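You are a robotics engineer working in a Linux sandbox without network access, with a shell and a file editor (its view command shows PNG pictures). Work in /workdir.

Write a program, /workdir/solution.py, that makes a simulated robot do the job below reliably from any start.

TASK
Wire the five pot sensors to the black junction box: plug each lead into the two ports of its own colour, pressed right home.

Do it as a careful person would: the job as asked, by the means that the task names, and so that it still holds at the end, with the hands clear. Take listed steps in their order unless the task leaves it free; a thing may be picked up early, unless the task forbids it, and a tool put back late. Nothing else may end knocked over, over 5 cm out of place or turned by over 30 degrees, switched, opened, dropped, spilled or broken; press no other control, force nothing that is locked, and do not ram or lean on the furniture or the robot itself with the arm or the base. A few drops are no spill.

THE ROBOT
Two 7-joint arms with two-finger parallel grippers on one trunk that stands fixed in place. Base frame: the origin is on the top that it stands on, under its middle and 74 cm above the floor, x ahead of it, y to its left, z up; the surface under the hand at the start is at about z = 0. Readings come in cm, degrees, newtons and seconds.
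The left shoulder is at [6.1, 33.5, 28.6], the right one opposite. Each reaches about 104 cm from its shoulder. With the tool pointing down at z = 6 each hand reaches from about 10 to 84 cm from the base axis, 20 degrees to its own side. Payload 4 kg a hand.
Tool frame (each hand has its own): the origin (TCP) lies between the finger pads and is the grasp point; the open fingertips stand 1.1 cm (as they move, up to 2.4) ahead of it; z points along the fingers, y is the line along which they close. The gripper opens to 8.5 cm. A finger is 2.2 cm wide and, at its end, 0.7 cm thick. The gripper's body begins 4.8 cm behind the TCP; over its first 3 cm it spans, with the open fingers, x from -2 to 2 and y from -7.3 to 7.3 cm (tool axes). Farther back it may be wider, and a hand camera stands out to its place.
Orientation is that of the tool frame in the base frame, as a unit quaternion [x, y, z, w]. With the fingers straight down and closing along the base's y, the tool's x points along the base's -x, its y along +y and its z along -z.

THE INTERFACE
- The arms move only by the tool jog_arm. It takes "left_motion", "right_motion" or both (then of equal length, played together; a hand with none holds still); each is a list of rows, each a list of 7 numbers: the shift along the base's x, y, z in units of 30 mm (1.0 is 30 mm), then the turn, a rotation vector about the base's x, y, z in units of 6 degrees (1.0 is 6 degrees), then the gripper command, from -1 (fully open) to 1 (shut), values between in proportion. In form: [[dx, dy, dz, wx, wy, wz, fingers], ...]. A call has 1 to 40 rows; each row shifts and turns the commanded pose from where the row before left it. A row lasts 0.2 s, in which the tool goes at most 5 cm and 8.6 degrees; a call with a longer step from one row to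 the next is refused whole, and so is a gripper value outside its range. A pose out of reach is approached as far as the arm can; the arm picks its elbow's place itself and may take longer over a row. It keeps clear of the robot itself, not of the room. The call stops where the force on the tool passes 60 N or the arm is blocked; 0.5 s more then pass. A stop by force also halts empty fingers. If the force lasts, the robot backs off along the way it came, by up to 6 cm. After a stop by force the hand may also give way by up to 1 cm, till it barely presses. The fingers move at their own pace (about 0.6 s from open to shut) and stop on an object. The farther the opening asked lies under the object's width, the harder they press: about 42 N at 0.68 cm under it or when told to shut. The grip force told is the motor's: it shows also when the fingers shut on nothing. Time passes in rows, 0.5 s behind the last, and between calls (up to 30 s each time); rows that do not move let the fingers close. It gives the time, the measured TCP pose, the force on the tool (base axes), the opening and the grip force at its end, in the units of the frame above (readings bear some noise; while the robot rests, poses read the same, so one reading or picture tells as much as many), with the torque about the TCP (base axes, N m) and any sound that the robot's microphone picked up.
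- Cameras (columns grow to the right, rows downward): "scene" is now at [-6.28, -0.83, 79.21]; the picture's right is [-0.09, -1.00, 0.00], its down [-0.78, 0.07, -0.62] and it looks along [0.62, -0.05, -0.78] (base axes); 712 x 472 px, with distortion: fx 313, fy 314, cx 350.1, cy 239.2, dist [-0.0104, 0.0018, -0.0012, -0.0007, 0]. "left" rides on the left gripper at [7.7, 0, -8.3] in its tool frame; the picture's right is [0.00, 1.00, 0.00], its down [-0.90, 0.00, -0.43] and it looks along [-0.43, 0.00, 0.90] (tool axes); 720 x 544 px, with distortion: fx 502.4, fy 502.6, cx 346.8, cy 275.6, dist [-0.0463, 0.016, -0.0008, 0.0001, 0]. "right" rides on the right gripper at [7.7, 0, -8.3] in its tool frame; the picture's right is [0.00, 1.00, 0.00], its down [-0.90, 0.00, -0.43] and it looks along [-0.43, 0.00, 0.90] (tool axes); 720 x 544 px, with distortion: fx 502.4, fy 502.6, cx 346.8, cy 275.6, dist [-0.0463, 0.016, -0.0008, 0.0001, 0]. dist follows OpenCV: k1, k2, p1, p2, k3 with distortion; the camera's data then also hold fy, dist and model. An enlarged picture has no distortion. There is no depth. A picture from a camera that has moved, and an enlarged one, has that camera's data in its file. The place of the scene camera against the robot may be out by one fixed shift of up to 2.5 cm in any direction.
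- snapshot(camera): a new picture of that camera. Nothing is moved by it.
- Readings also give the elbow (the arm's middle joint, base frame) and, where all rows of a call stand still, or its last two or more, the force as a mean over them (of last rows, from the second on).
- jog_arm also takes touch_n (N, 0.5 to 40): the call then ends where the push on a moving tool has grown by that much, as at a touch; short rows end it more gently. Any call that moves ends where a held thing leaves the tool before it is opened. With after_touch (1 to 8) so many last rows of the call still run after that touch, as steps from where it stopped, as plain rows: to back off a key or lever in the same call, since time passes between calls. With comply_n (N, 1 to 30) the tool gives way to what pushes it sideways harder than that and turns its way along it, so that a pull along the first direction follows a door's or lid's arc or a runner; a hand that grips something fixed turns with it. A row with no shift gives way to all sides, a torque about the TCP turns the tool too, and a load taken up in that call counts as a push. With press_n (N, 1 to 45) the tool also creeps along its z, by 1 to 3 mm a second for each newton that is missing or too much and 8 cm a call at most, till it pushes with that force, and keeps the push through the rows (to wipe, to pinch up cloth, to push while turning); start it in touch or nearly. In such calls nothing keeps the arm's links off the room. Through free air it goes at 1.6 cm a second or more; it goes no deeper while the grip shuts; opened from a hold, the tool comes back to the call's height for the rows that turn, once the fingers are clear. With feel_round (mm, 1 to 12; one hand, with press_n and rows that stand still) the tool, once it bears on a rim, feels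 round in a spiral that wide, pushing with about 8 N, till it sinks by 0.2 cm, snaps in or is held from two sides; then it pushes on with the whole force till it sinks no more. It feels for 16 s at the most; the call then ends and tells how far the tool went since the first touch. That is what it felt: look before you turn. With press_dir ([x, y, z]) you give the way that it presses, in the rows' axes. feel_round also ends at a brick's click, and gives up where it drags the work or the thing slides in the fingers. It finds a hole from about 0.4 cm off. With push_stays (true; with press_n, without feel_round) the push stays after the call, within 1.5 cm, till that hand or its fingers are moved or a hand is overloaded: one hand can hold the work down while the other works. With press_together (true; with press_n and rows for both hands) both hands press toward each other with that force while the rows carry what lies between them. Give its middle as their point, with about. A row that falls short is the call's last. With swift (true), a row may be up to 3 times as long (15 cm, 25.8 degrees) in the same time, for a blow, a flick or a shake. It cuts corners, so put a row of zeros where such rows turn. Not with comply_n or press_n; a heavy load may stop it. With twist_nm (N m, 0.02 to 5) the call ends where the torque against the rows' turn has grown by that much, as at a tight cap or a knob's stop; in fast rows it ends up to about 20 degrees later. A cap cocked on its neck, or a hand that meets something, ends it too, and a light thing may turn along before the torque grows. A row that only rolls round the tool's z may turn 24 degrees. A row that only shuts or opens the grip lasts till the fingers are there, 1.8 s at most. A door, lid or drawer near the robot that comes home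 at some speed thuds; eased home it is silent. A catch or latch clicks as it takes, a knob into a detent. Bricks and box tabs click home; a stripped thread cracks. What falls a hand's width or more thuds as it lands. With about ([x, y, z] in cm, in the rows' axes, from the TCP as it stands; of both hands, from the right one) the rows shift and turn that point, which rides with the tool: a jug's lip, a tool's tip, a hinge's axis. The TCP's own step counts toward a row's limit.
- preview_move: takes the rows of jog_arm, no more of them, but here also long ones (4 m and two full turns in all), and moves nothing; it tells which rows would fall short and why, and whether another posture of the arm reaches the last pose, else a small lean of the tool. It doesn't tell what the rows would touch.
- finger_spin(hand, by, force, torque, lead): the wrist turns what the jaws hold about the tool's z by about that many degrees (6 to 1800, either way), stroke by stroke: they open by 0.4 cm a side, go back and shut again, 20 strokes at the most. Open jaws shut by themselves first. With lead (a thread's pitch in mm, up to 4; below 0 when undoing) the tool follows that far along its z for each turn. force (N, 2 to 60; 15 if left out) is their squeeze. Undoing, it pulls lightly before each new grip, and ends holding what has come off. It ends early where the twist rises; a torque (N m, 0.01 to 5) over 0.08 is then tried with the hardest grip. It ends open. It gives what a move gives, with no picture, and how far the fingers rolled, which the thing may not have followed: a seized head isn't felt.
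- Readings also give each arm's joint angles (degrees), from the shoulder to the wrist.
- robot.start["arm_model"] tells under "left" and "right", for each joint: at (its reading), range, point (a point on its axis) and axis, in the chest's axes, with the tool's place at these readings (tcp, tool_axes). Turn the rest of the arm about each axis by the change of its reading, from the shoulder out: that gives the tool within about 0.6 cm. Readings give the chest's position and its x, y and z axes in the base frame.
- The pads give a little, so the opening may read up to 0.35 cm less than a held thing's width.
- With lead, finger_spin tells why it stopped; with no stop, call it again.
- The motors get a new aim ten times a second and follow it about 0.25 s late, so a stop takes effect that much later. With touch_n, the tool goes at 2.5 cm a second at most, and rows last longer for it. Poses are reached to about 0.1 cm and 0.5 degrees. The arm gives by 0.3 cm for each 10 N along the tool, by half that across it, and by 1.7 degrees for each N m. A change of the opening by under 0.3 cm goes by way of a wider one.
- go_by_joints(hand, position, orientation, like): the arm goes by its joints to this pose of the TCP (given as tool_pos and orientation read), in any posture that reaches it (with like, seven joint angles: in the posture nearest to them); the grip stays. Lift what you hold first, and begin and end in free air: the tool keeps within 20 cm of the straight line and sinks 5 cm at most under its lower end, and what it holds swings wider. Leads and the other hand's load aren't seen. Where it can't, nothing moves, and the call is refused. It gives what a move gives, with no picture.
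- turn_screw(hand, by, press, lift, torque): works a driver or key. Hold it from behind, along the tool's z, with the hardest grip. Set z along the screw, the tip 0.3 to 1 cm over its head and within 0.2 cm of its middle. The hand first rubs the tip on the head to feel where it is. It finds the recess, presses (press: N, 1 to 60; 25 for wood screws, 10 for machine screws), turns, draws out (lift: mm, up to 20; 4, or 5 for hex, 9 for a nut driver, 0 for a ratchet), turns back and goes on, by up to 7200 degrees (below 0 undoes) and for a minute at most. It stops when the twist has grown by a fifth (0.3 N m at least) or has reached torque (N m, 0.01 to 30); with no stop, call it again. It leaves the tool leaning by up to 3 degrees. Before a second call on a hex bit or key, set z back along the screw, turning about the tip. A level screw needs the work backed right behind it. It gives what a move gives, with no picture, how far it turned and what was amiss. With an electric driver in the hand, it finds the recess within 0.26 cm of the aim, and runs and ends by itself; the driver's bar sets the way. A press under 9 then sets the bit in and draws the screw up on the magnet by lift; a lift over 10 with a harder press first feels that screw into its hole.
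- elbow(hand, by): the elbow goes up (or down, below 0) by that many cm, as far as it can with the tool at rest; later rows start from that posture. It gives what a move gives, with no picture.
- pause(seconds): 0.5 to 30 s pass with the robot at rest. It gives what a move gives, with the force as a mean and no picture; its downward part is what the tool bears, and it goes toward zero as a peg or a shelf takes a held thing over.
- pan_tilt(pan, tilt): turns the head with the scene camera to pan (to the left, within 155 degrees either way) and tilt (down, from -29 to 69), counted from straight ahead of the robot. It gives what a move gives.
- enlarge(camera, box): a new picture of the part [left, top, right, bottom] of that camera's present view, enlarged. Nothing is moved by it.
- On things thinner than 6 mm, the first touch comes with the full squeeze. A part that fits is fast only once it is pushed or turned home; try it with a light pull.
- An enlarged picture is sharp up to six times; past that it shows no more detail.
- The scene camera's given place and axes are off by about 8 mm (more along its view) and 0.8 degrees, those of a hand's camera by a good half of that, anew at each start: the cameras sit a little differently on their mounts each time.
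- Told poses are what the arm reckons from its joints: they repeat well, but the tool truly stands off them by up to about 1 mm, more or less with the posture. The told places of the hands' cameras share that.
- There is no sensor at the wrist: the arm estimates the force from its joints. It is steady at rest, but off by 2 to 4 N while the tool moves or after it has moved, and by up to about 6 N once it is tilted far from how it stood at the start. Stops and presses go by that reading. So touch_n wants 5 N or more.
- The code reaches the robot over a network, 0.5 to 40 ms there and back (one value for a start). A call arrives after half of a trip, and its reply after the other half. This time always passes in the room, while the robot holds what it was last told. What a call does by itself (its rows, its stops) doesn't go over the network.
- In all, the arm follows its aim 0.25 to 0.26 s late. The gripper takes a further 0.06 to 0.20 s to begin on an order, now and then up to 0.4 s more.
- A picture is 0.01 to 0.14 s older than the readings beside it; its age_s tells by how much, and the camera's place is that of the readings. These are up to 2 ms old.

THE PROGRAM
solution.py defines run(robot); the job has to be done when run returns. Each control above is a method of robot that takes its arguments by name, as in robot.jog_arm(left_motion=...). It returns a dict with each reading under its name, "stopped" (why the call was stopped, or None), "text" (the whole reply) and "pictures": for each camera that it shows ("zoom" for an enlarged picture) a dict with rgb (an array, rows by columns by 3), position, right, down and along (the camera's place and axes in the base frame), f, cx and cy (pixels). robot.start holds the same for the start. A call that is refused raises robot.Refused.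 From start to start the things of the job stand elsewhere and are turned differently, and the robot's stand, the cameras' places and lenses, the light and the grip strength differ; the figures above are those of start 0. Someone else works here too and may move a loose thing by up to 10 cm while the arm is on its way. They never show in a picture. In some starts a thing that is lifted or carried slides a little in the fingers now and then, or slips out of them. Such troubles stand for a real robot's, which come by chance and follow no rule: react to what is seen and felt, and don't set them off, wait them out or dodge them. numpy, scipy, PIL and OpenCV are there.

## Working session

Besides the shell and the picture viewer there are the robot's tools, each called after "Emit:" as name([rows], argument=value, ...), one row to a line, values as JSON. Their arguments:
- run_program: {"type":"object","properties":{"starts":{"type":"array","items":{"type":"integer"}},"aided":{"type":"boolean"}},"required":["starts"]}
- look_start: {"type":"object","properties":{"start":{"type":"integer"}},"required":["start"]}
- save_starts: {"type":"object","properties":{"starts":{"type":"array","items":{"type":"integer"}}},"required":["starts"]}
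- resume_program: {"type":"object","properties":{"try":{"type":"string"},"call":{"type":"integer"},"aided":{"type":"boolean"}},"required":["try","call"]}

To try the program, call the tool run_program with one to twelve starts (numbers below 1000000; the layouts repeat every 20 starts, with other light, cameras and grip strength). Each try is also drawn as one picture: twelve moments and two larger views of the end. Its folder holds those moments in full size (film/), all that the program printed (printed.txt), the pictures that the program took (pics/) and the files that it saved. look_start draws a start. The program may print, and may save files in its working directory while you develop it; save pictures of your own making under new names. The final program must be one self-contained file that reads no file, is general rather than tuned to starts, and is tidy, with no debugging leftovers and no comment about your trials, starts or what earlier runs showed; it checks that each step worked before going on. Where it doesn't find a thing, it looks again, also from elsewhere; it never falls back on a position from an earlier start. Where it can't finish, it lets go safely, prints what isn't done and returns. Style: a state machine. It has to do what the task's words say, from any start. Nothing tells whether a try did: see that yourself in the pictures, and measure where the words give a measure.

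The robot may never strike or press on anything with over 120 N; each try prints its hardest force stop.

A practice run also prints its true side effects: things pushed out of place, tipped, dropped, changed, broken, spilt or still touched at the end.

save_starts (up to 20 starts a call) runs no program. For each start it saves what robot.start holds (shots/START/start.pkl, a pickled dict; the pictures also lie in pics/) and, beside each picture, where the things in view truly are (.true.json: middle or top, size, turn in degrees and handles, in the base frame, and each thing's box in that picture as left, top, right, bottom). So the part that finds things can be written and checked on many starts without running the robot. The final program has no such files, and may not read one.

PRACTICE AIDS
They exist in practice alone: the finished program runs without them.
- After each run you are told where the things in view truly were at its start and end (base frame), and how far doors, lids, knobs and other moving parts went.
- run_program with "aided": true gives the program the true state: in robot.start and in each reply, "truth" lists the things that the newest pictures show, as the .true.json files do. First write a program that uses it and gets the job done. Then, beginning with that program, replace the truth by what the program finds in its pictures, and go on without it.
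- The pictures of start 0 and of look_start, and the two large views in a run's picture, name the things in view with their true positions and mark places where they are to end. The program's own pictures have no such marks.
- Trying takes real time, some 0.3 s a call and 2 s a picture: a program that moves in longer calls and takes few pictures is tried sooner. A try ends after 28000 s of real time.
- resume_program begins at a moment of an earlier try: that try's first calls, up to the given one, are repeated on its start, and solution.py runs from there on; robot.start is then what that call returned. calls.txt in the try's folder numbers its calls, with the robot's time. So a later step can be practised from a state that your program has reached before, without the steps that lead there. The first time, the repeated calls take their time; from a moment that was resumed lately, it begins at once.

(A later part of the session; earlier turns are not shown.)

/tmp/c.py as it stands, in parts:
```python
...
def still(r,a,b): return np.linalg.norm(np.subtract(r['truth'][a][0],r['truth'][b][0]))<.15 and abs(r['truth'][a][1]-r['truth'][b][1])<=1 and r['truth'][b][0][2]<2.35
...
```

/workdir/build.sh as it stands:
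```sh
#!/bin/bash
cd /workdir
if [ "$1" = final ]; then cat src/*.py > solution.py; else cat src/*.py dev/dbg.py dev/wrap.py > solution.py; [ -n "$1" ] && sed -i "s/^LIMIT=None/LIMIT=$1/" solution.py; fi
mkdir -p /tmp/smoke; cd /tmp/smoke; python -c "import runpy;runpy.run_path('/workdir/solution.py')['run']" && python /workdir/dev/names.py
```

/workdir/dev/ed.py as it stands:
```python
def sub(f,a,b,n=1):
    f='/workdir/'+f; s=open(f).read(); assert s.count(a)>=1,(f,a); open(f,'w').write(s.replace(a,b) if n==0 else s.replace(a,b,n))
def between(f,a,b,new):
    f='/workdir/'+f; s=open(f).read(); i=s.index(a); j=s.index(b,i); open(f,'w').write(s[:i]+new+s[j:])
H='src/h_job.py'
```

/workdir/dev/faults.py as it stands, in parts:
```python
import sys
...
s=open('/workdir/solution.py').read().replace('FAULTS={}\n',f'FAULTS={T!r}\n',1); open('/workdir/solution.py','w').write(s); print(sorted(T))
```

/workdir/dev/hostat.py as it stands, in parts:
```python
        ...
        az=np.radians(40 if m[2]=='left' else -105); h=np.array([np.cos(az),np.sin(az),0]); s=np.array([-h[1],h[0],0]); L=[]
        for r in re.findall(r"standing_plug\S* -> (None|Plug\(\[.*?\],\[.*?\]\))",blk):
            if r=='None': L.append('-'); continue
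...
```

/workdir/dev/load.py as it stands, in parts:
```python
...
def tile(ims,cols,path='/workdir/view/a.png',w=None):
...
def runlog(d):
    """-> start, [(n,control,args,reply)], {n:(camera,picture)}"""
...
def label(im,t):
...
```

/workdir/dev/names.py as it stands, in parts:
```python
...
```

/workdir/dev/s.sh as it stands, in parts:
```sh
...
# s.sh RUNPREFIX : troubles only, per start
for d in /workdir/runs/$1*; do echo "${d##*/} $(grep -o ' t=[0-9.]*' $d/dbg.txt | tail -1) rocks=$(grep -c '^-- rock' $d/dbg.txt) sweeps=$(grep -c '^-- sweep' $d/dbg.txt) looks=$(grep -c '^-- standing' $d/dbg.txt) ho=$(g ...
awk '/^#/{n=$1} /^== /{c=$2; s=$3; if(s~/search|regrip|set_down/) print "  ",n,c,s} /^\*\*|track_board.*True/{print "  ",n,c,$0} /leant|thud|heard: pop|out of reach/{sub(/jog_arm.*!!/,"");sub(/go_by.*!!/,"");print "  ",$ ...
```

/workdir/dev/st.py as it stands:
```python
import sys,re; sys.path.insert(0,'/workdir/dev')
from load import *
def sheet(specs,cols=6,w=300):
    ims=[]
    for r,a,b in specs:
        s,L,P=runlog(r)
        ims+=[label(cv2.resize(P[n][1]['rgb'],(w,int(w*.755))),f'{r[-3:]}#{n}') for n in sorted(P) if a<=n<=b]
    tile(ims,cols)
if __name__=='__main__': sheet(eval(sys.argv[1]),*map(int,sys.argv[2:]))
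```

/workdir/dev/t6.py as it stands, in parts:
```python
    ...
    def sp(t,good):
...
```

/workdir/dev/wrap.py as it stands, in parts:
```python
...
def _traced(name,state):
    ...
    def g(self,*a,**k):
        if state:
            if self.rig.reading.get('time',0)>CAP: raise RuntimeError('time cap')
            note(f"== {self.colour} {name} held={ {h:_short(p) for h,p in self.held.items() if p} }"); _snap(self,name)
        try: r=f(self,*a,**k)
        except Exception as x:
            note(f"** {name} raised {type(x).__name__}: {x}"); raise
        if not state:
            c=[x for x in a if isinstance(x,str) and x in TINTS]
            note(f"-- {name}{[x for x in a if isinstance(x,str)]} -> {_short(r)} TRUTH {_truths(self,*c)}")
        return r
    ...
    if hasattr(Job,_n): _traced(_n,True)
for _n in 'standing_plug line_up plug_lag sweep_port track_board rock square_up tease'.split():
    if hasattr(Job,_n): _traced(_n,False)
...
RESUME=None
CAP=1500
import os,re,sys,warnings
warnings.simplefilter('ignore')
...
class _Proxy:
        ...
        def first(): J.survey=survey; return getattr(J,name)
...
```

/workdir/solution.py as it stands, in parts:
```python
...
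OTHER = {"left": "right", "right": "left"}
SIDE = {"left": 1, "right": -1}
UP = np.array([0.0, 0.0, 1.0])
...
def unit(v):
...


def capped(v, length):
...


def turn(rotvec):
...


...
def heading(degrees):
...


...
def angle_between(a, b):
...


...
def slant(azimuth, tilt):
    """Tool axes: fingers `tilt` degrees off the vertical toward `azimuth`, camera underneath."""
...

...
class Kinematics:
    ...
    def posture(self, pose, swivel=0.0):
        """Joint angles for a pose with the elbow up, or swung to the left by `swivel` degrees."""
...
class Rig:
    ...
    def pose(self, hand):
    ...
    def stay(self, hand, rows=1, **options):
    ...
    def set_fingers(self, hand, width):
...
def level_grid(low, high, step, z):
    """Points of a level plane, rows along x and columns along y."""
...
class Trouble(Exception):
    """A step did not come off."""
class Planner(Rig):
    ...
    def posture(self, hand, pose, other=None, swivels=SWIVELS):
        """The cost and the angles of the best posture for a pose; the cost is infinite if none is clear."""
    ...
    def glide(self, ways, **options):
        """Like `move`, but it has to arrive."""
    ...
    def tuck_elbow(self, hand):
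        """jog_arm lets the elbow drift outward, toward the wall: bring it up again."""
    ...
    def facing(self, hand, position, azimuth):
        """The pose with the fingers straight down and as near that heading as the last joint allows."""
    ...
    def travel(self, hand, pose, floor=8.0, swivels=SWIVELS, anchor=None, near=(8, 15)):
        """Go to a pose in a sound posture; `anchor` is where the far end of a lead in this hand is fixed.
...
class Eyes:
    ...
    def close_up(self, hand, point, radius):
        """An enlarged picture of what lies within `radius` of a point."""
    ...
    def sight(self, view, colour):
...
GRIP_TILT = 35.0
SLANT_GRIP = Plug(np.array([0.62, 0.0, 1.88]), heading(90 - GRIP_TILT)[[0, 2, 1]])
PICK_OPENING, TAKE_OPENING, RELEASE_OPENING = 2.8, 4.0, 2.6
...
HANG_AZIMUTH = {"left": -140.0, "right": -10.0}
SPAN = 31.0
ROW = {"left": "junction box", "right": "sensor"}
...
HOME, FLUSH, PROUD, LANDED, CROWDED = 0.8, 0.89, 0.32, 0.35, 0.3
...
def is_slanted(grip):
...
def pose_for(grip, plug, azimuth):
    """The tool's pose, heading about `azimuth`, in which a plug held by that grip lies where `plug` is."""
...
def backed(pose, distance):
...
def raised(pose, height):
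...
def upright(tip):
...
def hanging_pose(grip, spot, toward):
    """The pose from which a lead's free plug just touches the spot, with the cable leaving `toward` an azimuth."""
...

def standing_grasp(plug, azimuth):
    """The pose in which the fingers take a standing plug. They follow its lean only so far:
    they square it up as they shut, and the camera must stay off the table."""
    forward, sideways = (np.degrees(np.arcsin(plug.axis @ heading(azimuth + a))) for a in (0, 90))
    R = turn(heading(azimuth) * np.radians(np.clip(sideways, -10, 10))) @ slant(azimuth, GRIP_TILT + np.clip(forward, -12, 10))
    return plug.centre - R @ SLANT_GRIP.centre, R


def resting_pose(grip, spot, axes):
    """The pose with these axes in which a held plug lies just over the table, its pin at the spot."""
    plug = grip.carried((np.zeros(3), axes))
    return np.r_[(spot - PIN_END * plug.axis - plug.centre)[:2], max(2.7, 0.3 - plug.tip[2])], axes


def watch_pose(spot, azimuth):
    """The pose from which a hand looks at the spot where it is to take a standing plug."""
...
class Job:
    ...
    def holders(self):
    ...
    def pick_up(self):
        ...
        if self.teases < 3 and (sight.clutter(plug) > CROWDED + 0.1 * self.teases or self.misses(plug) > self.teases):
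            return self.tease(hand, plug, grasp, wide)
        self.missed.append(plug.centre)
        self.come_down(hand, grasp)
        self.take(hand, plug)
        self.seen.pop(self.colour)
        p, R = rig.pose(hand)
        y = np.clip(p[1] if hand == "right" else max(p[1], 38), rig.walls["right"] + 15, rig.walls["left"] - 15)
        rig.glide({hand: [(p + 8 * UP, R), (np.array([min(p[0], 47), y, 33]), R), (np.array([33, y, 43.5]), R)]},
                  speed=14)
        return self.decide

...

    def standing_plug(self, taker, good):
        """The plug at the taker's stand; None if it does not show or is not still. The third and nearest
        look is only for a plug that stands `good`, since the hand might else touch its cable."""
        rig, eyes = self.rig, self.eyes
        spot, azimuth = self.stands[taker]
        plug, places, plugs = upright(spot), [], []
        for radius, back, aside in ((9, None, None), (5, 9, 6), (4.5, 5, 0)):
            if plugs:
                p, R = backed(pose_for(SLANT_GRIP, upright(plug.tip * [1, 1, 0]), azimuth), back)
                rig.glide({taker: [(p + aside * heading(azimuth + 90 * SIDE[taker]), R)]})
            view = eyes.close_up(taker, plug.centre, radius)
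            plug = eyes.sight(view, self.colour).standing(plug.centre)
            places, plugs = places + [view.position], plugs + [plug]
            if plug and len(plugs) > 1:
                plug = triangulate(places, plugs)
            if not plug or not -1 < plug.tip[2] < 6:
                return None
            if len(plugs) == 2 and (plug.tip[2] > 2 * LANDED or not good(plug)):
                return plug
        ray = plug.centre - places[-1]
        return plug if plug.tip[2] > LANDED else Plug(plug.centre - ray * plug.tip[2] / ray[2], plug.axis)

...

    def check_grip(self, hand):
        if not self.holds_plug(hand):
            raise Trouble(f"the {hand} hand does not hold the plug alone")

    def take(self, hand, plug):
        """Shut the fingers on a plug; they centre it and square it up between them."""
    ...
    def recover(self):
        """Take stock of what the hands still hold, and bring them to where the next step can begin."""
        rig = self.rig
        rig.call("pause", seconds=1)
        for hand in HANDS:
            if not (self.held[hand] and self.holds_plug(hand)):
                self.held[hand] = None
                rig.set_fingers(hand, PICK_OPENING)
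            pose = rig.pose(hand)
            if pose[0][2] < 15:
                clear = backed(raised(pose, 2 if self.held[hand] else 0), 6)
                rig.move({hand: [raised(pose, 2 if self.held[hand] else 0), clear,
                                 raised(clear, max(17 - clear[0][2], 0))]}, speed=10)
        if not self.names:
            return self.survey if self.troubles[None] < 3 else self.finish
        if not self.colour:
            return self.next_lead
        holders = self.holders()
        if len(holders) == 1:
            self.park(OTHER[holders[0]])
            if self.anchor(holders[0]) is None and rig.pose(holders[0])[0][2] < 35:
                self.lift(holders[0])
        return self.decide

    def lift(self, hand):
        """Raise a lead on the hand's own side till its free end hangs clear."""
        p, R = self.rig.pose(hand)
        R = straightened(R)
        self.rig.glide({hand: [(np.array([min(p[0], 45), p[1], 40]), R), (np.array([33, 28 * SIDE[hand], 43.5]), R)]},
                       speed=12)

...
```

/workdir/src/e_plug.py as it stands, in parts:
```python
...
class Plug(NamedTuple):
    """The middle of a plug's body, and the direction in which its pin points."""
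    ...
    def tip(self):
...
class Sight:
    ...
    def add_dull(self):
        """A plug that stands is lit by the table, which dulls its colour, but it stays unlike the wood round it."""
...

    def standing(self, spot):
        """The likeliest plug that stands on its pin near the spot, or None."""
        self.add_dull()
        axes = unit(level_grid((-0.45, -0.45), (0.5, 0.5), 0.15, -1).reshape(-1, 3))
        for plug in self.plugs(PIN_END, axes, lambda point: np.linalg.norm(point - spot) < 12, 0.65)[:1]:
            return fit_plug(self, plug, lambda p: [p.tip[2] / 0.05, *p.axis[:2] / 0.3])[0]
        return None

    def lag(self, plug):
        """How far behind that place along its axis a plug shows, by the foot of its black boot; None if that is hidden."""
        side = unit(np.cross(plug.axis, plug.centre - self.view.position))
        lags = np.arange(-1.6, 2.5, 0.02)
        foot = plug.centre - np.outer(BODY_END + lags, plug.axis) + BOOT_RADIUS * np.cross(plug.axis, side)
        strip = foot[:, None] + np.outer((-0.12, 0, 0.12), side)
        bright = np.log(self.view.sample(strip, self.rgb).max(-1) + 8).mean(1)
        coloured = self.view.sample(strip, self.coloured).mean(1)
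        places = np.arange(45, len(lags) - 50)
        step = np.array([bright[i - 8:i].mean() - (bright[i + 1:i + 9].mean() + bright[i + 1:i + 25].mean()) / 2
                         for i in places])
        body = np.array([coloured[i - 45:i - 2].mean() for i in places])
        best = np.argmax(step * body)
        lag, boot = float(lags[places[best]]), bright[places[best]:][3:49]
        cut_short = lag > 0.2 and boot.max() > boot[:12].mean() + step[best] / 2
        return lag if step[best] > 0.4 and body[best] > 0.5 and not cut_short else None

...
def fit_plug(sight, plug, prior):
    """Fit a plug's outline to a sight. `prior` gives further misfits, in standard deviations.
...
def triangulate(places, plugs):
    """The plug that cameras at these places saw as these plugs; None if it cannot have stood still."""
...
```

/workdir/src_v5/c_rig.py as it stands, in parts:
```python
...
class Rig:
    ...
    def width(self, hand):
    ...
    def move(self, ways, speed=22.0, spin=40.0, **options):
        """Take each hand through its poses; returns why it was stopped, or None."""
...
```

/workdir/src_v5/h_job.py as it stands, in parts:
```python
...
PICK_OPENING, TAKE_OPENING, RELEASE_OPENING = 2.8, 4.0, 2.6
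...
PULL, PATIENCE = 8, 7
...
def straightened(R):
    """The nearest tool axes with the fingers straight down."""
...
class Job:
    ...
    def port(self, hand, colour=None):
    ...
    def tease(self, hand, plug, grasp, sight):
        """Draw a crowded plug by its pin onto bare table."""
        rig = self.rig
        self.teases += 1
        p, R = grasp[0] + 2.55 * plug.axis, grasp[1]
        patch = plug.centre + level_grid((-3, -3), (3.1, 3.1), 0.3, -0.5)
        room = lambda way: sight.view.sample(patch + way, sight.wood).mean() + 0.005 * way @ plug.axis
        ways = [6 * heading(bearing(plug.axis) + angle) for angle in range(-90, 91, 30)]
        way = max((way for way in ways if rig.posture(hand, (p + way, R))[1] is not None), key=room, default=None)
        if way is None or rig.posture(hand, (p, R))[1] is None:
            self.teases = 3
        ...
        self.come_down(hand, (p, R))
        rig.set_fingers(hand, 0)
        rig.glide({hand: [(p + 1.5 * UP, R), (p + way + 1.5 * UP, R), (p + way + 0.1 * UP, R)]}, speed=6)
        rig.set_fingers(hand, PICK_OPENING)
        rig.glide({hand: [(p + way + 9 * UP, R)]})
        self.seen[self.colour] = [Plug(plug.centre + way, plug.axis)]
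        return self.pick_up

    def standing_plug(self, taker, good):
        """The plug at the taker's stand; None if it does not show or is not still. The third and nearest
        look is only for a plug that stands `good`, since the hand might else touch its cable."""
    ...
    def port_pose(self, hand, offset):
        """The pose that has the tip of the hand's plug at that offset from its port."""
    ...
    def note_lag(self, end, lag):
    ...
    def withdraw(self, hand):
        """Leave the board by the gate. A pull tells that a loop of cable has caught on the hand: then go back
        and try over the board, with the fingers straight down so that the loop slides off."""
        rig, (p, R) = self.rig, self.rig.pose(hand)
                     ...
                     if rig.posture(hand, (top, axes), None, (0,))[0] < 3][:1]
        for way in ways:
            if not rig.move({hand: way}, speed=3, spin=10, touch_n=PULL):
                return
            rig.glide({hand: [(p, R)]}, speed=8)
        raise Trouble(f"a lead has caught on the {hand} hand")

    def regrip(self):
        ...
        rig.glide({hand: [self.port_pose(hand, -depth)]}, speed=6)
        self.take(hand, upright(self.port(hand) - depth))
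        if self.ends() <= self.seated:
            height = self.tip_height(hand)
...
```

```bash
cd /workdir
python - <<'E'
import sys; sys.path.insert(0,'dev')
from ed import *
between('src/e_plug.py','    def standing(self, spot):','    def lag(','''    def standing(self, spot):
        """The likeliest plug that points down with its middle near the spot, or None."""
        self.add_dull()
        axes = unit(level_grid((-0.75, -0.75), (0.8, 0.8), 0.15, -1).reshape(-1, 3))
        for plug in self.plugs(spot[2], axes, lambda point: np.linalg.norm(point - spot) < 12, 0.65)[:1]:
            return fit_plug(self, plug, lambda p: [(p.centre[2] - spot[2]) / 0.05, *p.axis[:2] / 0.3])[0]
        return None

''')
sub(H,'SPAN = 31.0','SPAN, CARRY, HOVER = 31.0, 48.0, 4.0')
between(H,'def standing_grasp','def resting_pose','''def standing_grasp(plug, azimuth):
    """The pose in which the fingers take a plug that points down. They follow its lean only so far: they
    square it up as they shut, the camera must stay off the table, and the gripper off a hanging cable."""
    forward, sideways = (np.degrees(np.arcsin(plug.axis @ heading(azimuth + a))) for a in (0, 90))
    back, ahead, aside = (np.interp(plug.tip[2], (LANDED, 3), limits) for limits in ((12, 4), (10, 25), (10, 30)))
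    R = turn(heading(azimuth) * np.radians(np.clip(sideways, -aside, aside)))
    R = R @ slant(azimuth, GRIP_TILT + np.clip(forward, -back, ahead))
    return plug.centre - R @ SLANT_GRIP.centre, R


''')
sub(H,'(np.array([33, y, 43.5]), R)]','(np.array([33, y, CARRY]), R)]')
sub(H,'(np.array([33, 28 * SIDE[hand], 43.5]), R)]','(np.array([33, 28 * SIDE[hand], CARRY]), R)]')
sub(H,'(np.array([min(p[0], 45), p[1], 40]), R)','(np.array([min(p[0], 45), p[1], CARRY - 3]), R)')
sub(H,'rig.pose(holders[0])[0][2] < 35:','rig.pose(holders[0])[0][2] < CARRY - 3:')
between(H,'    def standing_plug(','    def check_grip','''    def free_plug(self, taker, height, good):
        """The plug with its pin about that high over the taker's stand; None if it does not show or is not still.
        The third and nearest look is only for a `good` plug, since the hand might else touch its cable."""
        rig, eyes = self.rig, self.eyes
        spot, azimuth = self.stands[taker]
        plug, places, plugs = upright(spot + height * UP), [], []
        for radius, back, aside in ((9, None, None), (5, 9, 6), (4.5, 5, 0)):
            if plugs:
                p, R = backed(pose_for(SLANT_GRIP, Plug(plug.centre, -UP), azimuth), back)
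                rig.glide({taker: [(p + aside * heading(azimuth + 90 * SIDE[taker]), R)]})
            view = eyes.close_up(taker, plug.centre, radius)
            plug = eyes.sight(view, self.colour).standing(plug.centre)
            places, plugs = places + [view.position], plugs + [plug]
            if plug and len(plugs) > 1:
                plug = triangulate(places, plugs)
            if not plug or not -1 < plug.tip[2] < height + 6:
                return None
            if len(plugs) == 2 and (plug.tip[2] > 2 * (height + LANDED) or not good(plug)):
                return plug
        ray = plug.centre - places[-1]
        return plug if plug.tip[2] > LANDED else Plug(plug.centre - ray * plug.tip[2] / ray[2], plug.axis)

    def stand_up(self, giver, toward):
        """Land the free plug on its pin, and draw its cable away from the taker till it stands upright.
        Returns the plug, or None if it will not."""
        rig, taker = self.rig, OTHER[giver]
        spot, azimuth = self.stands[taker]
        ahead, hang = heading(azimuth), hanging_pose(self.held[giver], spot, toward)
        draw, depth = (8 if is_slanted(self.held[giver]) else 3) * ahead, 0.8
        rig.glide({giver: [raised(hang, 0.8)]}, speed=3)
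        rig.glide({giver: [raised(hang, -depth)]}, speed=0.8)
        for attempt in range(4):
            if attempt:
                rig.glide({taker: [watch_pose(spot, azimuth)]})
            rig.glide({giver: [(hang[0] + draw - (depth + draw @ draw / 70) * UP, hang[1])]}, speed=2.5)
            rig.stay(giver, 3)
            self.check_grip(giver)
            good = lambda plug: plug.axis @ ahead < 0.12 + 0.03 * attempt and angle_between(plug.axis, -UP) < 18 + 2 * attempt
            plug = self.free_plug(taker, 0, good)
            if not plug:
                depth += 0.6
            elif angle_between(plug.axis, -UP) > 25:
                break
            elif plug.tip[2] > (LANDED if good(plug) else 2 * LANDED):
                depth += plug.tip[2] + 0.2
            elif not good(plug):
                lean = plug.axis * [1, 1, 0]
                draw = capped(draw + capped(25 * lean + ahead, 7), 15)
                depth -= 6 * lean @ lean
            else:
                return plug
        return None

    def let_hang(self, giver, toward):
        """A cable that has kept a bend lets its plug only hang askew. Still the plug on the table and lift it
        gently; if its pin then points at the taker, turn the lead and do so again."""
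        rig, taker = self.rig, OTHER[giver]
        spot, azimuth = self.stands[taker]
        good = lambda plug: plug.axis @ heading(azimuth) > -0.25 and plug.tip[2] > 1.5
        for swing in (0, 0, -50, 50):
            hang = hanging_pose(self.held[giver], spot, toward + swing)
            rig.glide({taker: [watch_pose(spot + HOVER * UP, azimuth)]})
            rig.glide({giver: [raised(hang, 1), raised(hang, -1)]}, speed=4, spin=15)
            rig.glide({giver: [raised(hang, HOVER)]}, speed=0.8)
            self.check_grip(giver)
            plug = self.free_plug(taker, HOVER, good)
            if plug and good(plug):
                return plug
        raise Trouble("the free plug does not come to rest where it can be taken")

    def hand_over(self):
        rig = self.rig
        giver = self.holders()[0]
        taker = OTHER[giver]
        spot, azimuth = self.stands[taker]
        toward = HANG_AZIMUTH[giver] if is_slanted(self.held[giver]) else azimuth + 180
        hang = hanging_pose(self.held[giver], spot, toward)
        rig.set_fingers(taker, TAKE_OPENING)
        rig.travel(taker, watch_pose(spot, azimuth))
        if rig.pose(giver)[0][2] < 30:
            rig.glide({giver: [raised(hang, -3), raised(hang, 1.5)]}, speed=12)
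            if giver == "right":
                rig.tuck_elbow(giver)
        else:
            rig.travel(giver, raised(hang, 8), floor=42)
        plug = self.stand_up(giver, toward) or self.let_hang(giver, toward)
        grasps = (standing_grasp(plug, azimuth + swing) for swing in (0, 12, -12, 24, -24))
        grasp = next((grasp for grasp in grasps if rig.posture(taker, grasp)[1] is not None), None)
        if grasp is None:
            raise Trouble("the free plug stands out of reach")
        rig.glide({taker: [backed(grasp, 5)]})
        rig.glide({taker: [grasp]}, speed=6)
        self.take(taker, plug)
        clear, apart = spot - 7 * heading(azimuth) + 16 * UP, unit(heading(max(azimuth, -85)) + 0.6 * UP)
        if is_slanted(self.held[giver]):
            away = rig.facing(giver, clear + SPAN * apart, toward)
        else:
            away = clear + (SPAN + 2) * apart, hang[1]
        rig.swing(taker, {taker: (clear, slant(azimuth - 10, 15)), giver: away})
        rig.tuck_elbow("right")
        return self.decide

''')
sub('dev/wrap.py',"'standing_plug line_up","'free_plug line_up")
sub('dev/wrap.py',"CAP=1500","CAP=1500\nSTOP=None")
sub('dev/wrap.py',"            if self.rig.reading.get('time',0)>CAP: raise RuntimeError('time cap')","            if self.rig.reading.get('time',0)>CAP or name==STOP: raise RuntimeError('time cap')")
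sub('dev/hostat.py',"standing_plug","(?:standing|free)_plug")
sub('dev/s.sh',"'^-- standing'","'^-- free_plug'")
E
grep -n "standing_plug" dev/*.py | cut -c1-100; cat dev/t6.py | head -40; ./build.sh 2 && python dev/resume.py 027_start223 166 && sed -i 's/^CAP=1500/CAP=520/; s/^STOP=None/STOP="carry_to_port"/' solution.py; grep -o "^#166.* t=[0-9.]*" runs/027_start223/dbg.txt
```

```text
dev/t6.py:34:    J.standing_plug=sp; f.r['text']='snap'
dev/t8.py:10:        if l.startswith('-- standing_plug') and L[n-3][1]=='enlarge' and not (s==109 an
dev/t9.py:11:        if l.startswith('-- standing_plug') and L[n-3][1]=='enlarge' and not (s==109 an
# dry run of the whole job on the kinematic fake, vision replaced by truth
from fake import *
import load
def dry(i,verbose=False):
    f=Fake(i,verbose); J=Job(f); g=J.rig; T=f.T
    b=named(T,'sensor bar')[0]; g.board=Board(*b['centre'][:2],b['yaw']-90)
    edge=-48.2-5*[k for k,l in enumerate(((2,8,14,18,19),(4,5,7,10),(0,3,9,15,17),(6,13),(1,11,12,16))) if i in l][0]
    g.walls={hand: SIDE[hand] * max(SIDE[hand] * g.board.origin[1] + 58, 43) for hand in HANDS}
    B=g.board; J.eyes.snapshot=lambda c:None; J.eyes.note_discs=lambda *a:0; J.eyes.calibrate=lambda *a:B
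    load.PortMap=lambda v:type('P',(),dict(best=lambda s,near=None:(B,1)))()
    g.travel("right", (np.array([36.0, -24, 28]), slant(-60, 0)))
    for h in HANDS:
        J.study_board(h); a,b=J.overviews(h)[:2]; g.travel(h,a); g.glide({h:[b]})
    t_survey=f.t; g.walls=dict(right=edge-1,left=edge+124.5)
    J.names='red yellow green blue white green red white yellow blue'.split()
    J.stands={h:J.choose_stand(h) for h in HANDS}
    for c in TINTS:
        L=np.array(named(T,c+' lead')[0]['centre']); J.seen[c]=[]
        for t in named(T,c+' plug'):
            p=np.array(t['centre']); a=heading(t['yaw']+90)
            if abs(a@unit(p-L))<.8: a=unit((p-L)*[1,1,0])
            J.seen[c].append(Plug(p,a*np.sign(a@(p-L))))
    class S:
        def lying(s,w): return [p for p in J.seen[J.colour] if w(p.centre)]
        def clutter(s,p): return 0
        def crowding(s,*a): return 0
        def free_length(s,p): return 30
    J.eyes.sight=lambda *a:S(); J.eyes.close_up=lambda *a:None
    J.holds_plug=lambda h:bool(g.grip[h]==1); J.line_up=lambda h:None; J.plug_lag=lambda *a:0.; J.track_board=lambda v:False; J.eyes.snapshot=lambda c:None
    sw=J.sweep_port; J.sweep_port=lambda *a:sw(*a)+1; f.pause=lambda **k:f._rep()
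    def sp(t,good):
        spot,az=J.stands[t]; p,R=backed(pose_for(SLANT_GRIP,upright(spot),az),8); g.glide({t:[(p+6*heading(az+90*SIDE[t]),R)]})
        return upright(J.stands[t][0])
    J.standing_plug=sp; f.r['text']='snap'
    st=J.next_lead; worst={}
    while st:
        f.trace=[]; t0=f.t; both=all(J.held.values()); name=st.__name__
        if verbose and name not in('decide','next_lead'): print('==',J.colour,name)
        try: st=st()
        except Trouble as x: print(i,'TROUBLE',J.colour,name,x); break
resume hand_over 166
#166 jog_arm 17.9s t=335.8
```

Emit:
resume_program(try="027_start223", call=166, aided=true)

```text
start 223: the program ran to its end; ended at 390 s after 26 calls; force stops 0; side effects: red lead sensor is still touched; red lead box is still touched; picture: runs/028_start223/film.png
truly, at the start (base frame, cm): red lead middle [48.9, 36.0, 0.3]; red plug middle [37.8, 34.8, 0.7], turned 87.0 degrees; red plug middle [38.1, 38.8, 0.7], turned 88.0 degrees; yellow lead middle [61.2, -30.2, 0.3]; yellow plug middle [52.8, -37.3, 0.7], turned 122.0 degrees; yellow plug middle [50.8, -33.9, 0.7], turned 125.0 degrees; green lead middle [46.1, -35.3, 0.3]; green plug middle [50.9, -25.7, 0.7], turned -29.0 degrees; green plug middle [54.3, -27.7, 0.7], turned -28.0 degrees; blue lead middle [64.2, -52.5, 0.3]; blue plug middle [53.2, -51.4, 0.7], turned 76.0 degrees; blue plug middle [54.3, -47.5, 0.7], turned 76.0 degrees; white lead middle [57.8, 40.5, 0.3]; white plug middle [47.3, 43.9, 0.7], turned 63.0 degrees; white plug middle [49.2, 47.4, 0.7], turned 63.0 degrees; sensor bar middle [52.7, 5.2, 2.7], turned 82.0 degrees
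truly, at the end (base frame, cm): red lead middle [37.5, 19.1, 23.6]; red plug middle [25.7, 11.5, 13.8], turned 30.0 degrees; red plug middle [46.5, 29.0, 30.1], turned -150.0 degrees; yellow lead middle [61.2, -30.2, 0.3]; yellow plug middle [52.8, -37.3, 0.7], turned 122.0 degrees; yellow plug middle [50.8, -33.9, 0.7], turned 121.0 degrees; green lead middle [50.7, -4.5, 8.4]; green plug middle [50.9, 5.5, 5.3], turned -9.0 degrees; blue lead middle [64.2, -52.5, 0.3]; blue plug middle [53.2, -51.4, 0.7], turned 76.0 degrees; blue plug middle [54.3, -47.5, 0.7], turned 76.0 degrees; white lead middle [57.8, 40.5, 0.3]; white plug middle [47.3, 43.9, 0.7], turned 63.0 degrees; white plug middle [49.2, 47.4, 0.7], turned 63.0 degrees; sensor bar middle [52.7, 5.2, 2.7], turned 82.0 degrees
crash
```

```bash
cd /workdir; cat > dev/tr.sh <<'E'
#!/bin/bash
# tr.sh RUN FROM TO : compact trace
sed -n "/^#$2 /,/^#$3 /p" /workdir/runs/$1/dbg.txt | sed 's/ J\[[^]]*\]//g; s/ [0-9.]*s t=[0-9.]*//; s/ F\[[^]]*\]//g; s/jog_arm//; s/TRUTH *$//' | grep -v -E "enlarge|snapshot|PRINT" | cut -c1-${W:-170}
E
chmod +x dev/tr.sh; dev/tr.sh 028_start223 167 999; python - <<'E'
import sys; sys.path.insert(0,'/workdir/dev')
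from load import *
s,L,P=runlog('028_start223')
tile([label(cv2.resize(P[n][1]['rgb'],(360,272)),n+166) for n in sorted(P)],5)
E
```

```text
#167  R[36.05, -24.02, 30.0] w4.0/0.1
#168 go_by_joints R[24.07, 10.22, 13.01] w4.0/0.1
#169 go_by_joints L[34.41, 18.8, 44.05] w1.45/43.1
#170  L[34.36, 18.87, 36.92] w1.45/43.2
#171  L[34.39, 18.85, 35.37] w1.45/42.8
#172  L[40.46, 23.95, 34.37] w1.45/42.4
#173  L[40.45, 23.94, 34.38] w1.45/43.1
#175  R[33.92, 9.98, 11.47] w4.0/0.1
-- free_plug['right'] -> Plug([34.68 18.44  2.08],[-0.12  0.65 -0.75]) TRUTH [35.0, 18.8, 1.8]t41 [40.9, 24.3, 32.5]t36
#177  R[24.05, 10.14, 17.08] w4.0/0.0
#178  L[34.33, 18.82, 35.13] w1.45/42.5
#179  L[34.37, 18.74, 40.18] w1.45/42.6
#180  L[34.37, 18.74, 40.17] w1.45/42.8
#182  R[30.14, 8.22, 15.51] w4.0/0.1
#184  R[27.41, 13.75, 12.9] w4.0/0.0
-- free_plug['right'] -> Plug([30.09 15.98  6.86],[ 0.09  0.58 -0.81]) TRUTH [30.3, 16.1, 6.8]t36 [34.8, 19.1, 38.4]t36
#186  R[26.75, 11.42, 10.79] w4.0/0.0
#187  R[29.53, 14.68, 8.18] w4.0/0.1
#188  R[29.53, 14.68, 8.17] w1.4/42.7
#189  L[46.06, 28.64, 31.89] w1.45/43.0 R[25.62, 11.53, 15.98] w1.4/43.0
#190 go_by_joints R[25.57, 11.53, 16.0] w1.4/42.7
#191 go_by_joints R[25.59, 11.51, 15.99] w1.4/42.7
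#192 go_by_joints R[25.64, 11.56, 16.0] w1.4/42.6
** CRASH Traceback (most recent call last): |   File "solution.py", line 1814, in run |     try: J.run() |          ~~~~~^^ |   File "solution.py", line 991, in run |    
```

View /workdir/view/a.png

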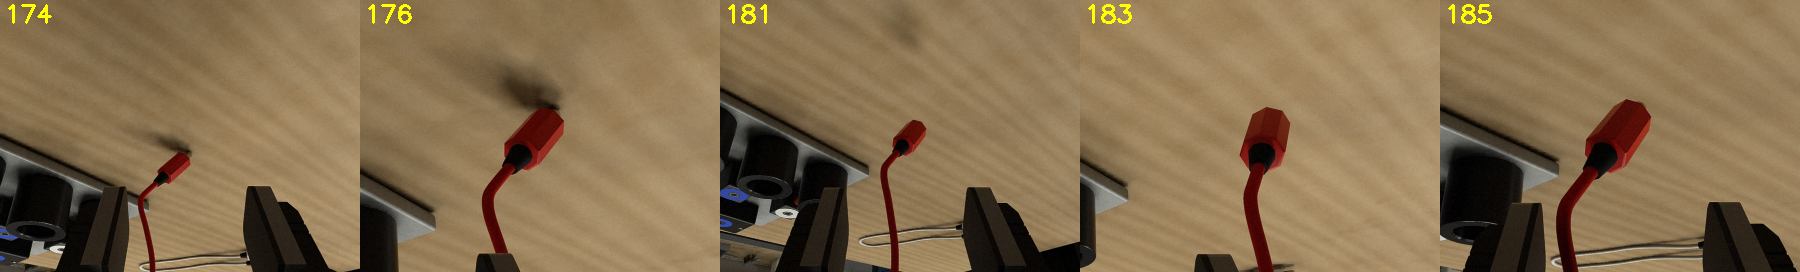

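```bash
cd /workdir && ls runs | cut -d_ -f1 | uniq -c | awk '{printf "%s:%s ",$2,$1}'; echo; grep -c "^== .* let_go" runs/*/dbg.txt | awk -F: '{s+=$2} END{print s" insertions"}'; grep -n -E "left the tool|slid|slip" runs/0{0,1}*/dbg.txt runs/02[0-6]*/dbg.txt | grep -v PRINT | grep -v raised | sed 's/ J\[[^]]*\]//g; s/ [0-9.]*s t=[0-9.]*//; s/runs.//; s/.dbg.txt//' | cut -c1-200 | head -20; echo; grep -h "^-- line_up" runs/026*/dbg.txt | wc -l; for f in runs/02[3-7]*/dbg.txt; do awk -v f=$f '/== .* push_in/{a=$0} /== .* let_go/{b=$0; sub(/.*held=/,"",a); sub(/.*held=/,"",b); if(a!=b) print f,$2,a,b}' $f; done | sed 's/runs.//; s/.dbg.txt//; s/Plug//g' | cut -c1-210 | head
```

```text
002:1 003:1 004:1 005:1 006:1 007:1 008:1 010:4 011:8 012:4 013:6 014:6 015:8 016:1 017:8 018:1 020:2 021:10 022:1 023:4 024:1 025:1 026:12 027:12 028:1 
409 insertions
015_start122:398:#317 jog_arm L[68.26, 65.27, 11.49] F[-2.4, -0.6, -10.2] w0.0/0.0 !! stopped in row 1 (left hand): the held thing left the tool; the commanded pose is now the measured one
015_start127:728:#598 jog_arm L[59.98, 17.36, 9.71] F[0.8, 0.2, 0.3] w0.0/18.6 !! stopped in row 8 (left hand): the held thing left the tool; the commanded pose is now the measured one
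017_start140:579:#444 jog_arm L[34.92, 25.7, 43.33] F[-0.4, 1.7, -0.2] w0.0/25.9 !! heard: thud | stopped in row 21 (left hand): the held thing left the tool; the commanded pose is now the measured on
017_start150:519:#410 jog_arm R[29.66, -3.48, 10.45] F[1.9, 0.5, -0.8] w0.0/32.0 !! stopped in row 7 (right hand): the held thing left the tool; the commanded pose is now the measured one
017_start150:564:#446 jog_arm R[34.92, -6.93, 3.19] F[2.1, -2.5, 6.7] w0.0/27.7 !! stopped in row 1 (right hand): the held thing left the tool; the commanded pose is now the measured one
017_start154:360:#283 jog_arm L[31.66, -4.59, 5.46] F[0.2, -0.1, 0.7] w1.44/43.4 R[29.85, -15.99, 39.07] F[0.4, 0.1, -0.6] w0.0/34.6 !! heard: thud | hardest press of base, trunk or arm so far: 63 N |

120
025_start200 red {'right': '([ 0.68 -0.    1.87],[0.58 0.   0.82])'} {'right': '([ 0.72 -0.13  1.93],[0.75 0.05 0.65])'}
026_start204 white {'right': '([0.66 0.   1.86],[0.57 0.   0.82])'} {'right': '([0.74 0.   1.93],[ 0.57 -0.    0.82])'}
026_start206 blue {'left': '([ 0.61 -0.    1.84],[0.57 0.   0.82])', 'right': '([0.75 0.   1.83],[0.58 0.   0.82])'} {'left': '([0.61 0.09 1.84],[0.62 0.02 0.78])', 'right': '([0.75 0.   1.83],[0.58 0.   0.82])
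026_start207 white {'right': '([ 0.6  -0.    1.87],[ 0.57 -0.    0.82])'} {'right': '([0.67 0.   1.92],[ 0.58 -0.    0.82])'}
026_start214 yellow {'left': '([0.56 0.   1.87],[ 0.57 -0.    0.82])', 'right': '([0.69 0.   1.85],[ 0.57 -0.    0.82])'} {'left': '([0.56 0.03 1.87],[0.62 0.01 0.79])', 'right': '([0.69 0.   1.85],[ 0.57 -0.  
026_start215 red {'right': '([0.61 0.   1.91],[ 0.57 -0.    0.82])'} {'right': '([ 0.63 -0.03  1.95],[0.4  0.01 0.92])'}
026_start215 blue {'right': '([0.7 0.  1.9],[ 0.57 -0.    0.82])'} {'right': '([ 0.7  -0.03  1.9 ],[ 0.58 -0.01  0.81])'}
027_start220 green {'right': '([0.67 0.   1.9 ],[0.57 0.   0.82])'} {'right': '([ 0.76 -0.02  1.95],[ 0.78 -0.02  0.62])'}
027_start221 green {'left': '([ 0.64 -0.    1.85],[0.57 0.   0.82])', 'right': '([ 0.57 -0.    1.87],[ 0.58 -0.    0.82])'} {'left': '([ 0.64 -0.02  1.85],[0.57 0.   0.82])', 'right': '([ 0.57 -0.    1.87],[ 0.
027_start223 white {'right': '([0.58 0.   1.86],[0.57 0.   0.82])'} {'right': '([ 0.59 -0.01  1.87],[ 0.66 -0.01  0.75])'}grep: runs/00*/dbg.txt: No such file or directory
```

```bash
cd /workdir && python - <<'E'
import sys; sys.path.insert(0,'dev')
from ed import *
sub(H,'''        and try over the board, with the fingers straight down so that the loop slides off."""''','''        and try over the board, with the fingers straight down so that the loop slides off. A held plug would
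        lock such a loop between the fingers, so it is put down first."""''')
sub(H,'''        for way in ways:
            if not rig.move({hand: way}, speed=3, spin=10, touch_n=PULL):
                return
            rig.glide({hand: [(p, R)]}, speed=8)
''','''        for way in ways[:bool(self.held[hand])] + ways:
            if not rig.move({hand: way}, speed=3, spin=10, touch_n=PULL):
                return
            rig.glide({hand: [(p, R)]}, speed=8)
            if self.held[hand]:
                rig.move({hand: [self.port_pose(hand, 2 * heading(rig.board.yaw + 180) + 0.3 * UP)]}, speed=2.5, touch_n=PULL)
                self.held[hand] = None
                rig.set_fingers(hand, RELEASE_OPENING)
                rig.glide({hand: [(p, R)]}, speed=8)
''')
sub(H,'''        self.take(hand, upright(self.port(hand) - depth))
''','''        rig.set_fingers(hand, 0)
        if rig.width(hand) < 0.8:
            self.note_lag(end, np.inf)
            rig.set_fingers(hand, PICK_OPENING)
            rig.glide({hand: [backed(rig.pose(hand), 5)]}, speed=10)
            self.withdraw(hand)
            return self.decide
        self.take(hand, upright(self.port(hand) - depth))
''')
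sub('dev/t6.py','def sp(t,good):','def sp(t,height,good):'); sub('dev/t6.py','J.standing_plug=sp','J.free_plug=sp')
E
cd dev && time python t6.py 2>&1 | cut -c1-170 | tail -24
```

```text
0 t=55/753 dev 1.2 [([31.0, 6.0], -120), ([31.0, 16.0], 40)] green:pick_up:right:joint=4 green:hand_over:right:joint=4
2 t=63/757 dev 1.2 [([31.0, 6.0], -120), ([31.0, 16.0], 40)] 
5 t=61/761 dev 1.2 [([31.0, -2.0], -105), ([31.0, 16.0], 40)] 
7 t=60/755 dev 1.2 [([31.0, 6.0], -120), ([31.0, 16.0], 40)] 
8 t=66/774 dev 1.3 [([31.0, -2.0], -105), ([28.0, 16.0], 50)] green:pick_up:right:joint=2.7 green:hand_over:right:joint=2.7
11 t=57/756 dev 1.2 [([31.0, 6.0], -120), ([31.0, 16.0], 40)] green:pick_up:right:joint=3.1 green:hand_over:right:joint=3.1
12 t=58/758 dev 1.2 [([31.0, 6.0], -120), ([31.0, 16.0], 40)] green:pick_up:right:joint=3.5 green:hand_over:right:joint=3.5
14 t=65/770 dev 1.2 [([31.0, -2.0], -105), ([31.0, 16.0], 40)] 
16 t=65/767 dev 1.2 [([31.0, 6.0], -120), ([31.0, 16.0], 40)] green:pick_up:right:joint=3.3 green:hand_over:right:joint=3.3
18 t=64/770 dev 1.2 [([28.0, 2.0], -120), ([31.0, 16.0], 40)] green:pick_up:right:joint=-3 green:hand_over:right:joint=-3
1 t=57/757 dev 1.2 [([31.0, 6.0], -120), ([31.0, 16.0], 40)] white:pick_up:left:joint=-1 white:hand_over:left:joint=-1
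3 t=55/753 dev 1.2 [([31.0, 6.0], -120), ([31.0, 16.0], 40)] red:pick_up:left:joint=-0.7 red:hand_over:left:joint=-0.7
4 t=61/756 dev 1.2 [([31.0, 6.0], -120), ([31.0, 16.0], 40)] red:pick_up:left:joint=-0.3 red:hand_over:left:joint=-0.3
6 t=54/753 dev 1.2 [([31.0, 6.0], -120), ([31.0, 16.0], 40)] green:pick_up:right:joint=3.4 green:hand_over:right:joint=3.4
9 t=57/754 dev 1.2 [([31.0, 6.0], -120), ([31.0, 16.0], 40)] green:pick_up:right:joint=3.5 green:hand_over:right:joint=3.5 white:pick_up:left:joint=-0.9 white:hand_over:l
10 t=61/756 dev 1.2 [([28.0, 6.0], -120), ([31.0, 16.0], 40)] green:pick_up:right:joint=3.5 green:hand_over:right:joint=3.5
13 t=63/760 dev 1.2 [([31.0, 6.0], -120), ([31.0, 16.0], 40)] 
15 t=55/751 dev 1.2 [([31.0, 6.0], -120), ([31.0, 16.0], 40)] green:pick_up:right:joint=3.4 green:hand_over:right:joint=3.4
17 t=67/763 dev 1.2 [([31.0, 6.0], -120), ([31.0, 16.0], 40)] 
19 t=66/764 dev 1.2 [([28.0, 6.0], -120), ([31.0, 16.0], 40)] 
real	1m32.539s
user	2m55.445s
sys	0m0.273s
```

```bash
cd /workdir && python - <<'E'
import sys; sys.path.insert(0,'dev')
from ed import *
sub(H,'''        rig.glide({hand: [(p + 8 * UP, R), (np.array([min(p[0], 47), y, 33]), R), (np.array([33, y, CARRY]), R)]},
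                  speed=14)''','''        way = [(p + 8 * UP, R), (np.array([min(p[0], 47), y, 33]), R), (np.array([33, y, CARRY]), straightened(R))]
        rig.glide({hand: way}, speed=14)''')
E
cd dev && time python t6.py 2>&1 | cut -c1-170 | sed 's/\[(.*)\]//' | tail -24
```

```text
0 t=55/753 dev 1.2  
2 t=63/757 dev 1.2  
4 t=61/756 dev 1.2  
6 t=54/753 dev 1.2  
8 t=66/774 dev 1.3  
10 t=61/756 dev 1.2  
12 t=58/758 dev 1.2  
14 t=65/770 dev 1.2  
16 t=65/767 dev 1.2  
18 t=64/770 dev 1.2  
1 t=57/757 dev 1.2  
3 t=55/753 dev 1.2  
5 t=61/761 dev 1.2  
7 t=60/755 dev 1.2  
9 t=57/754 dev 1.2  
11 t=57/755 dev 1.2  
13 t=63/760 dev 1.2  
15 t=55/751 dev 1.2  
17 t=67/763 dev 1.2  
19 t=66/764 dev 1.2  
real	1m30.369s
user	2m54.131s
sys	0m0.198s
```

```bash
cd /workdir && ./build.sh
```

```text
(no output)
```

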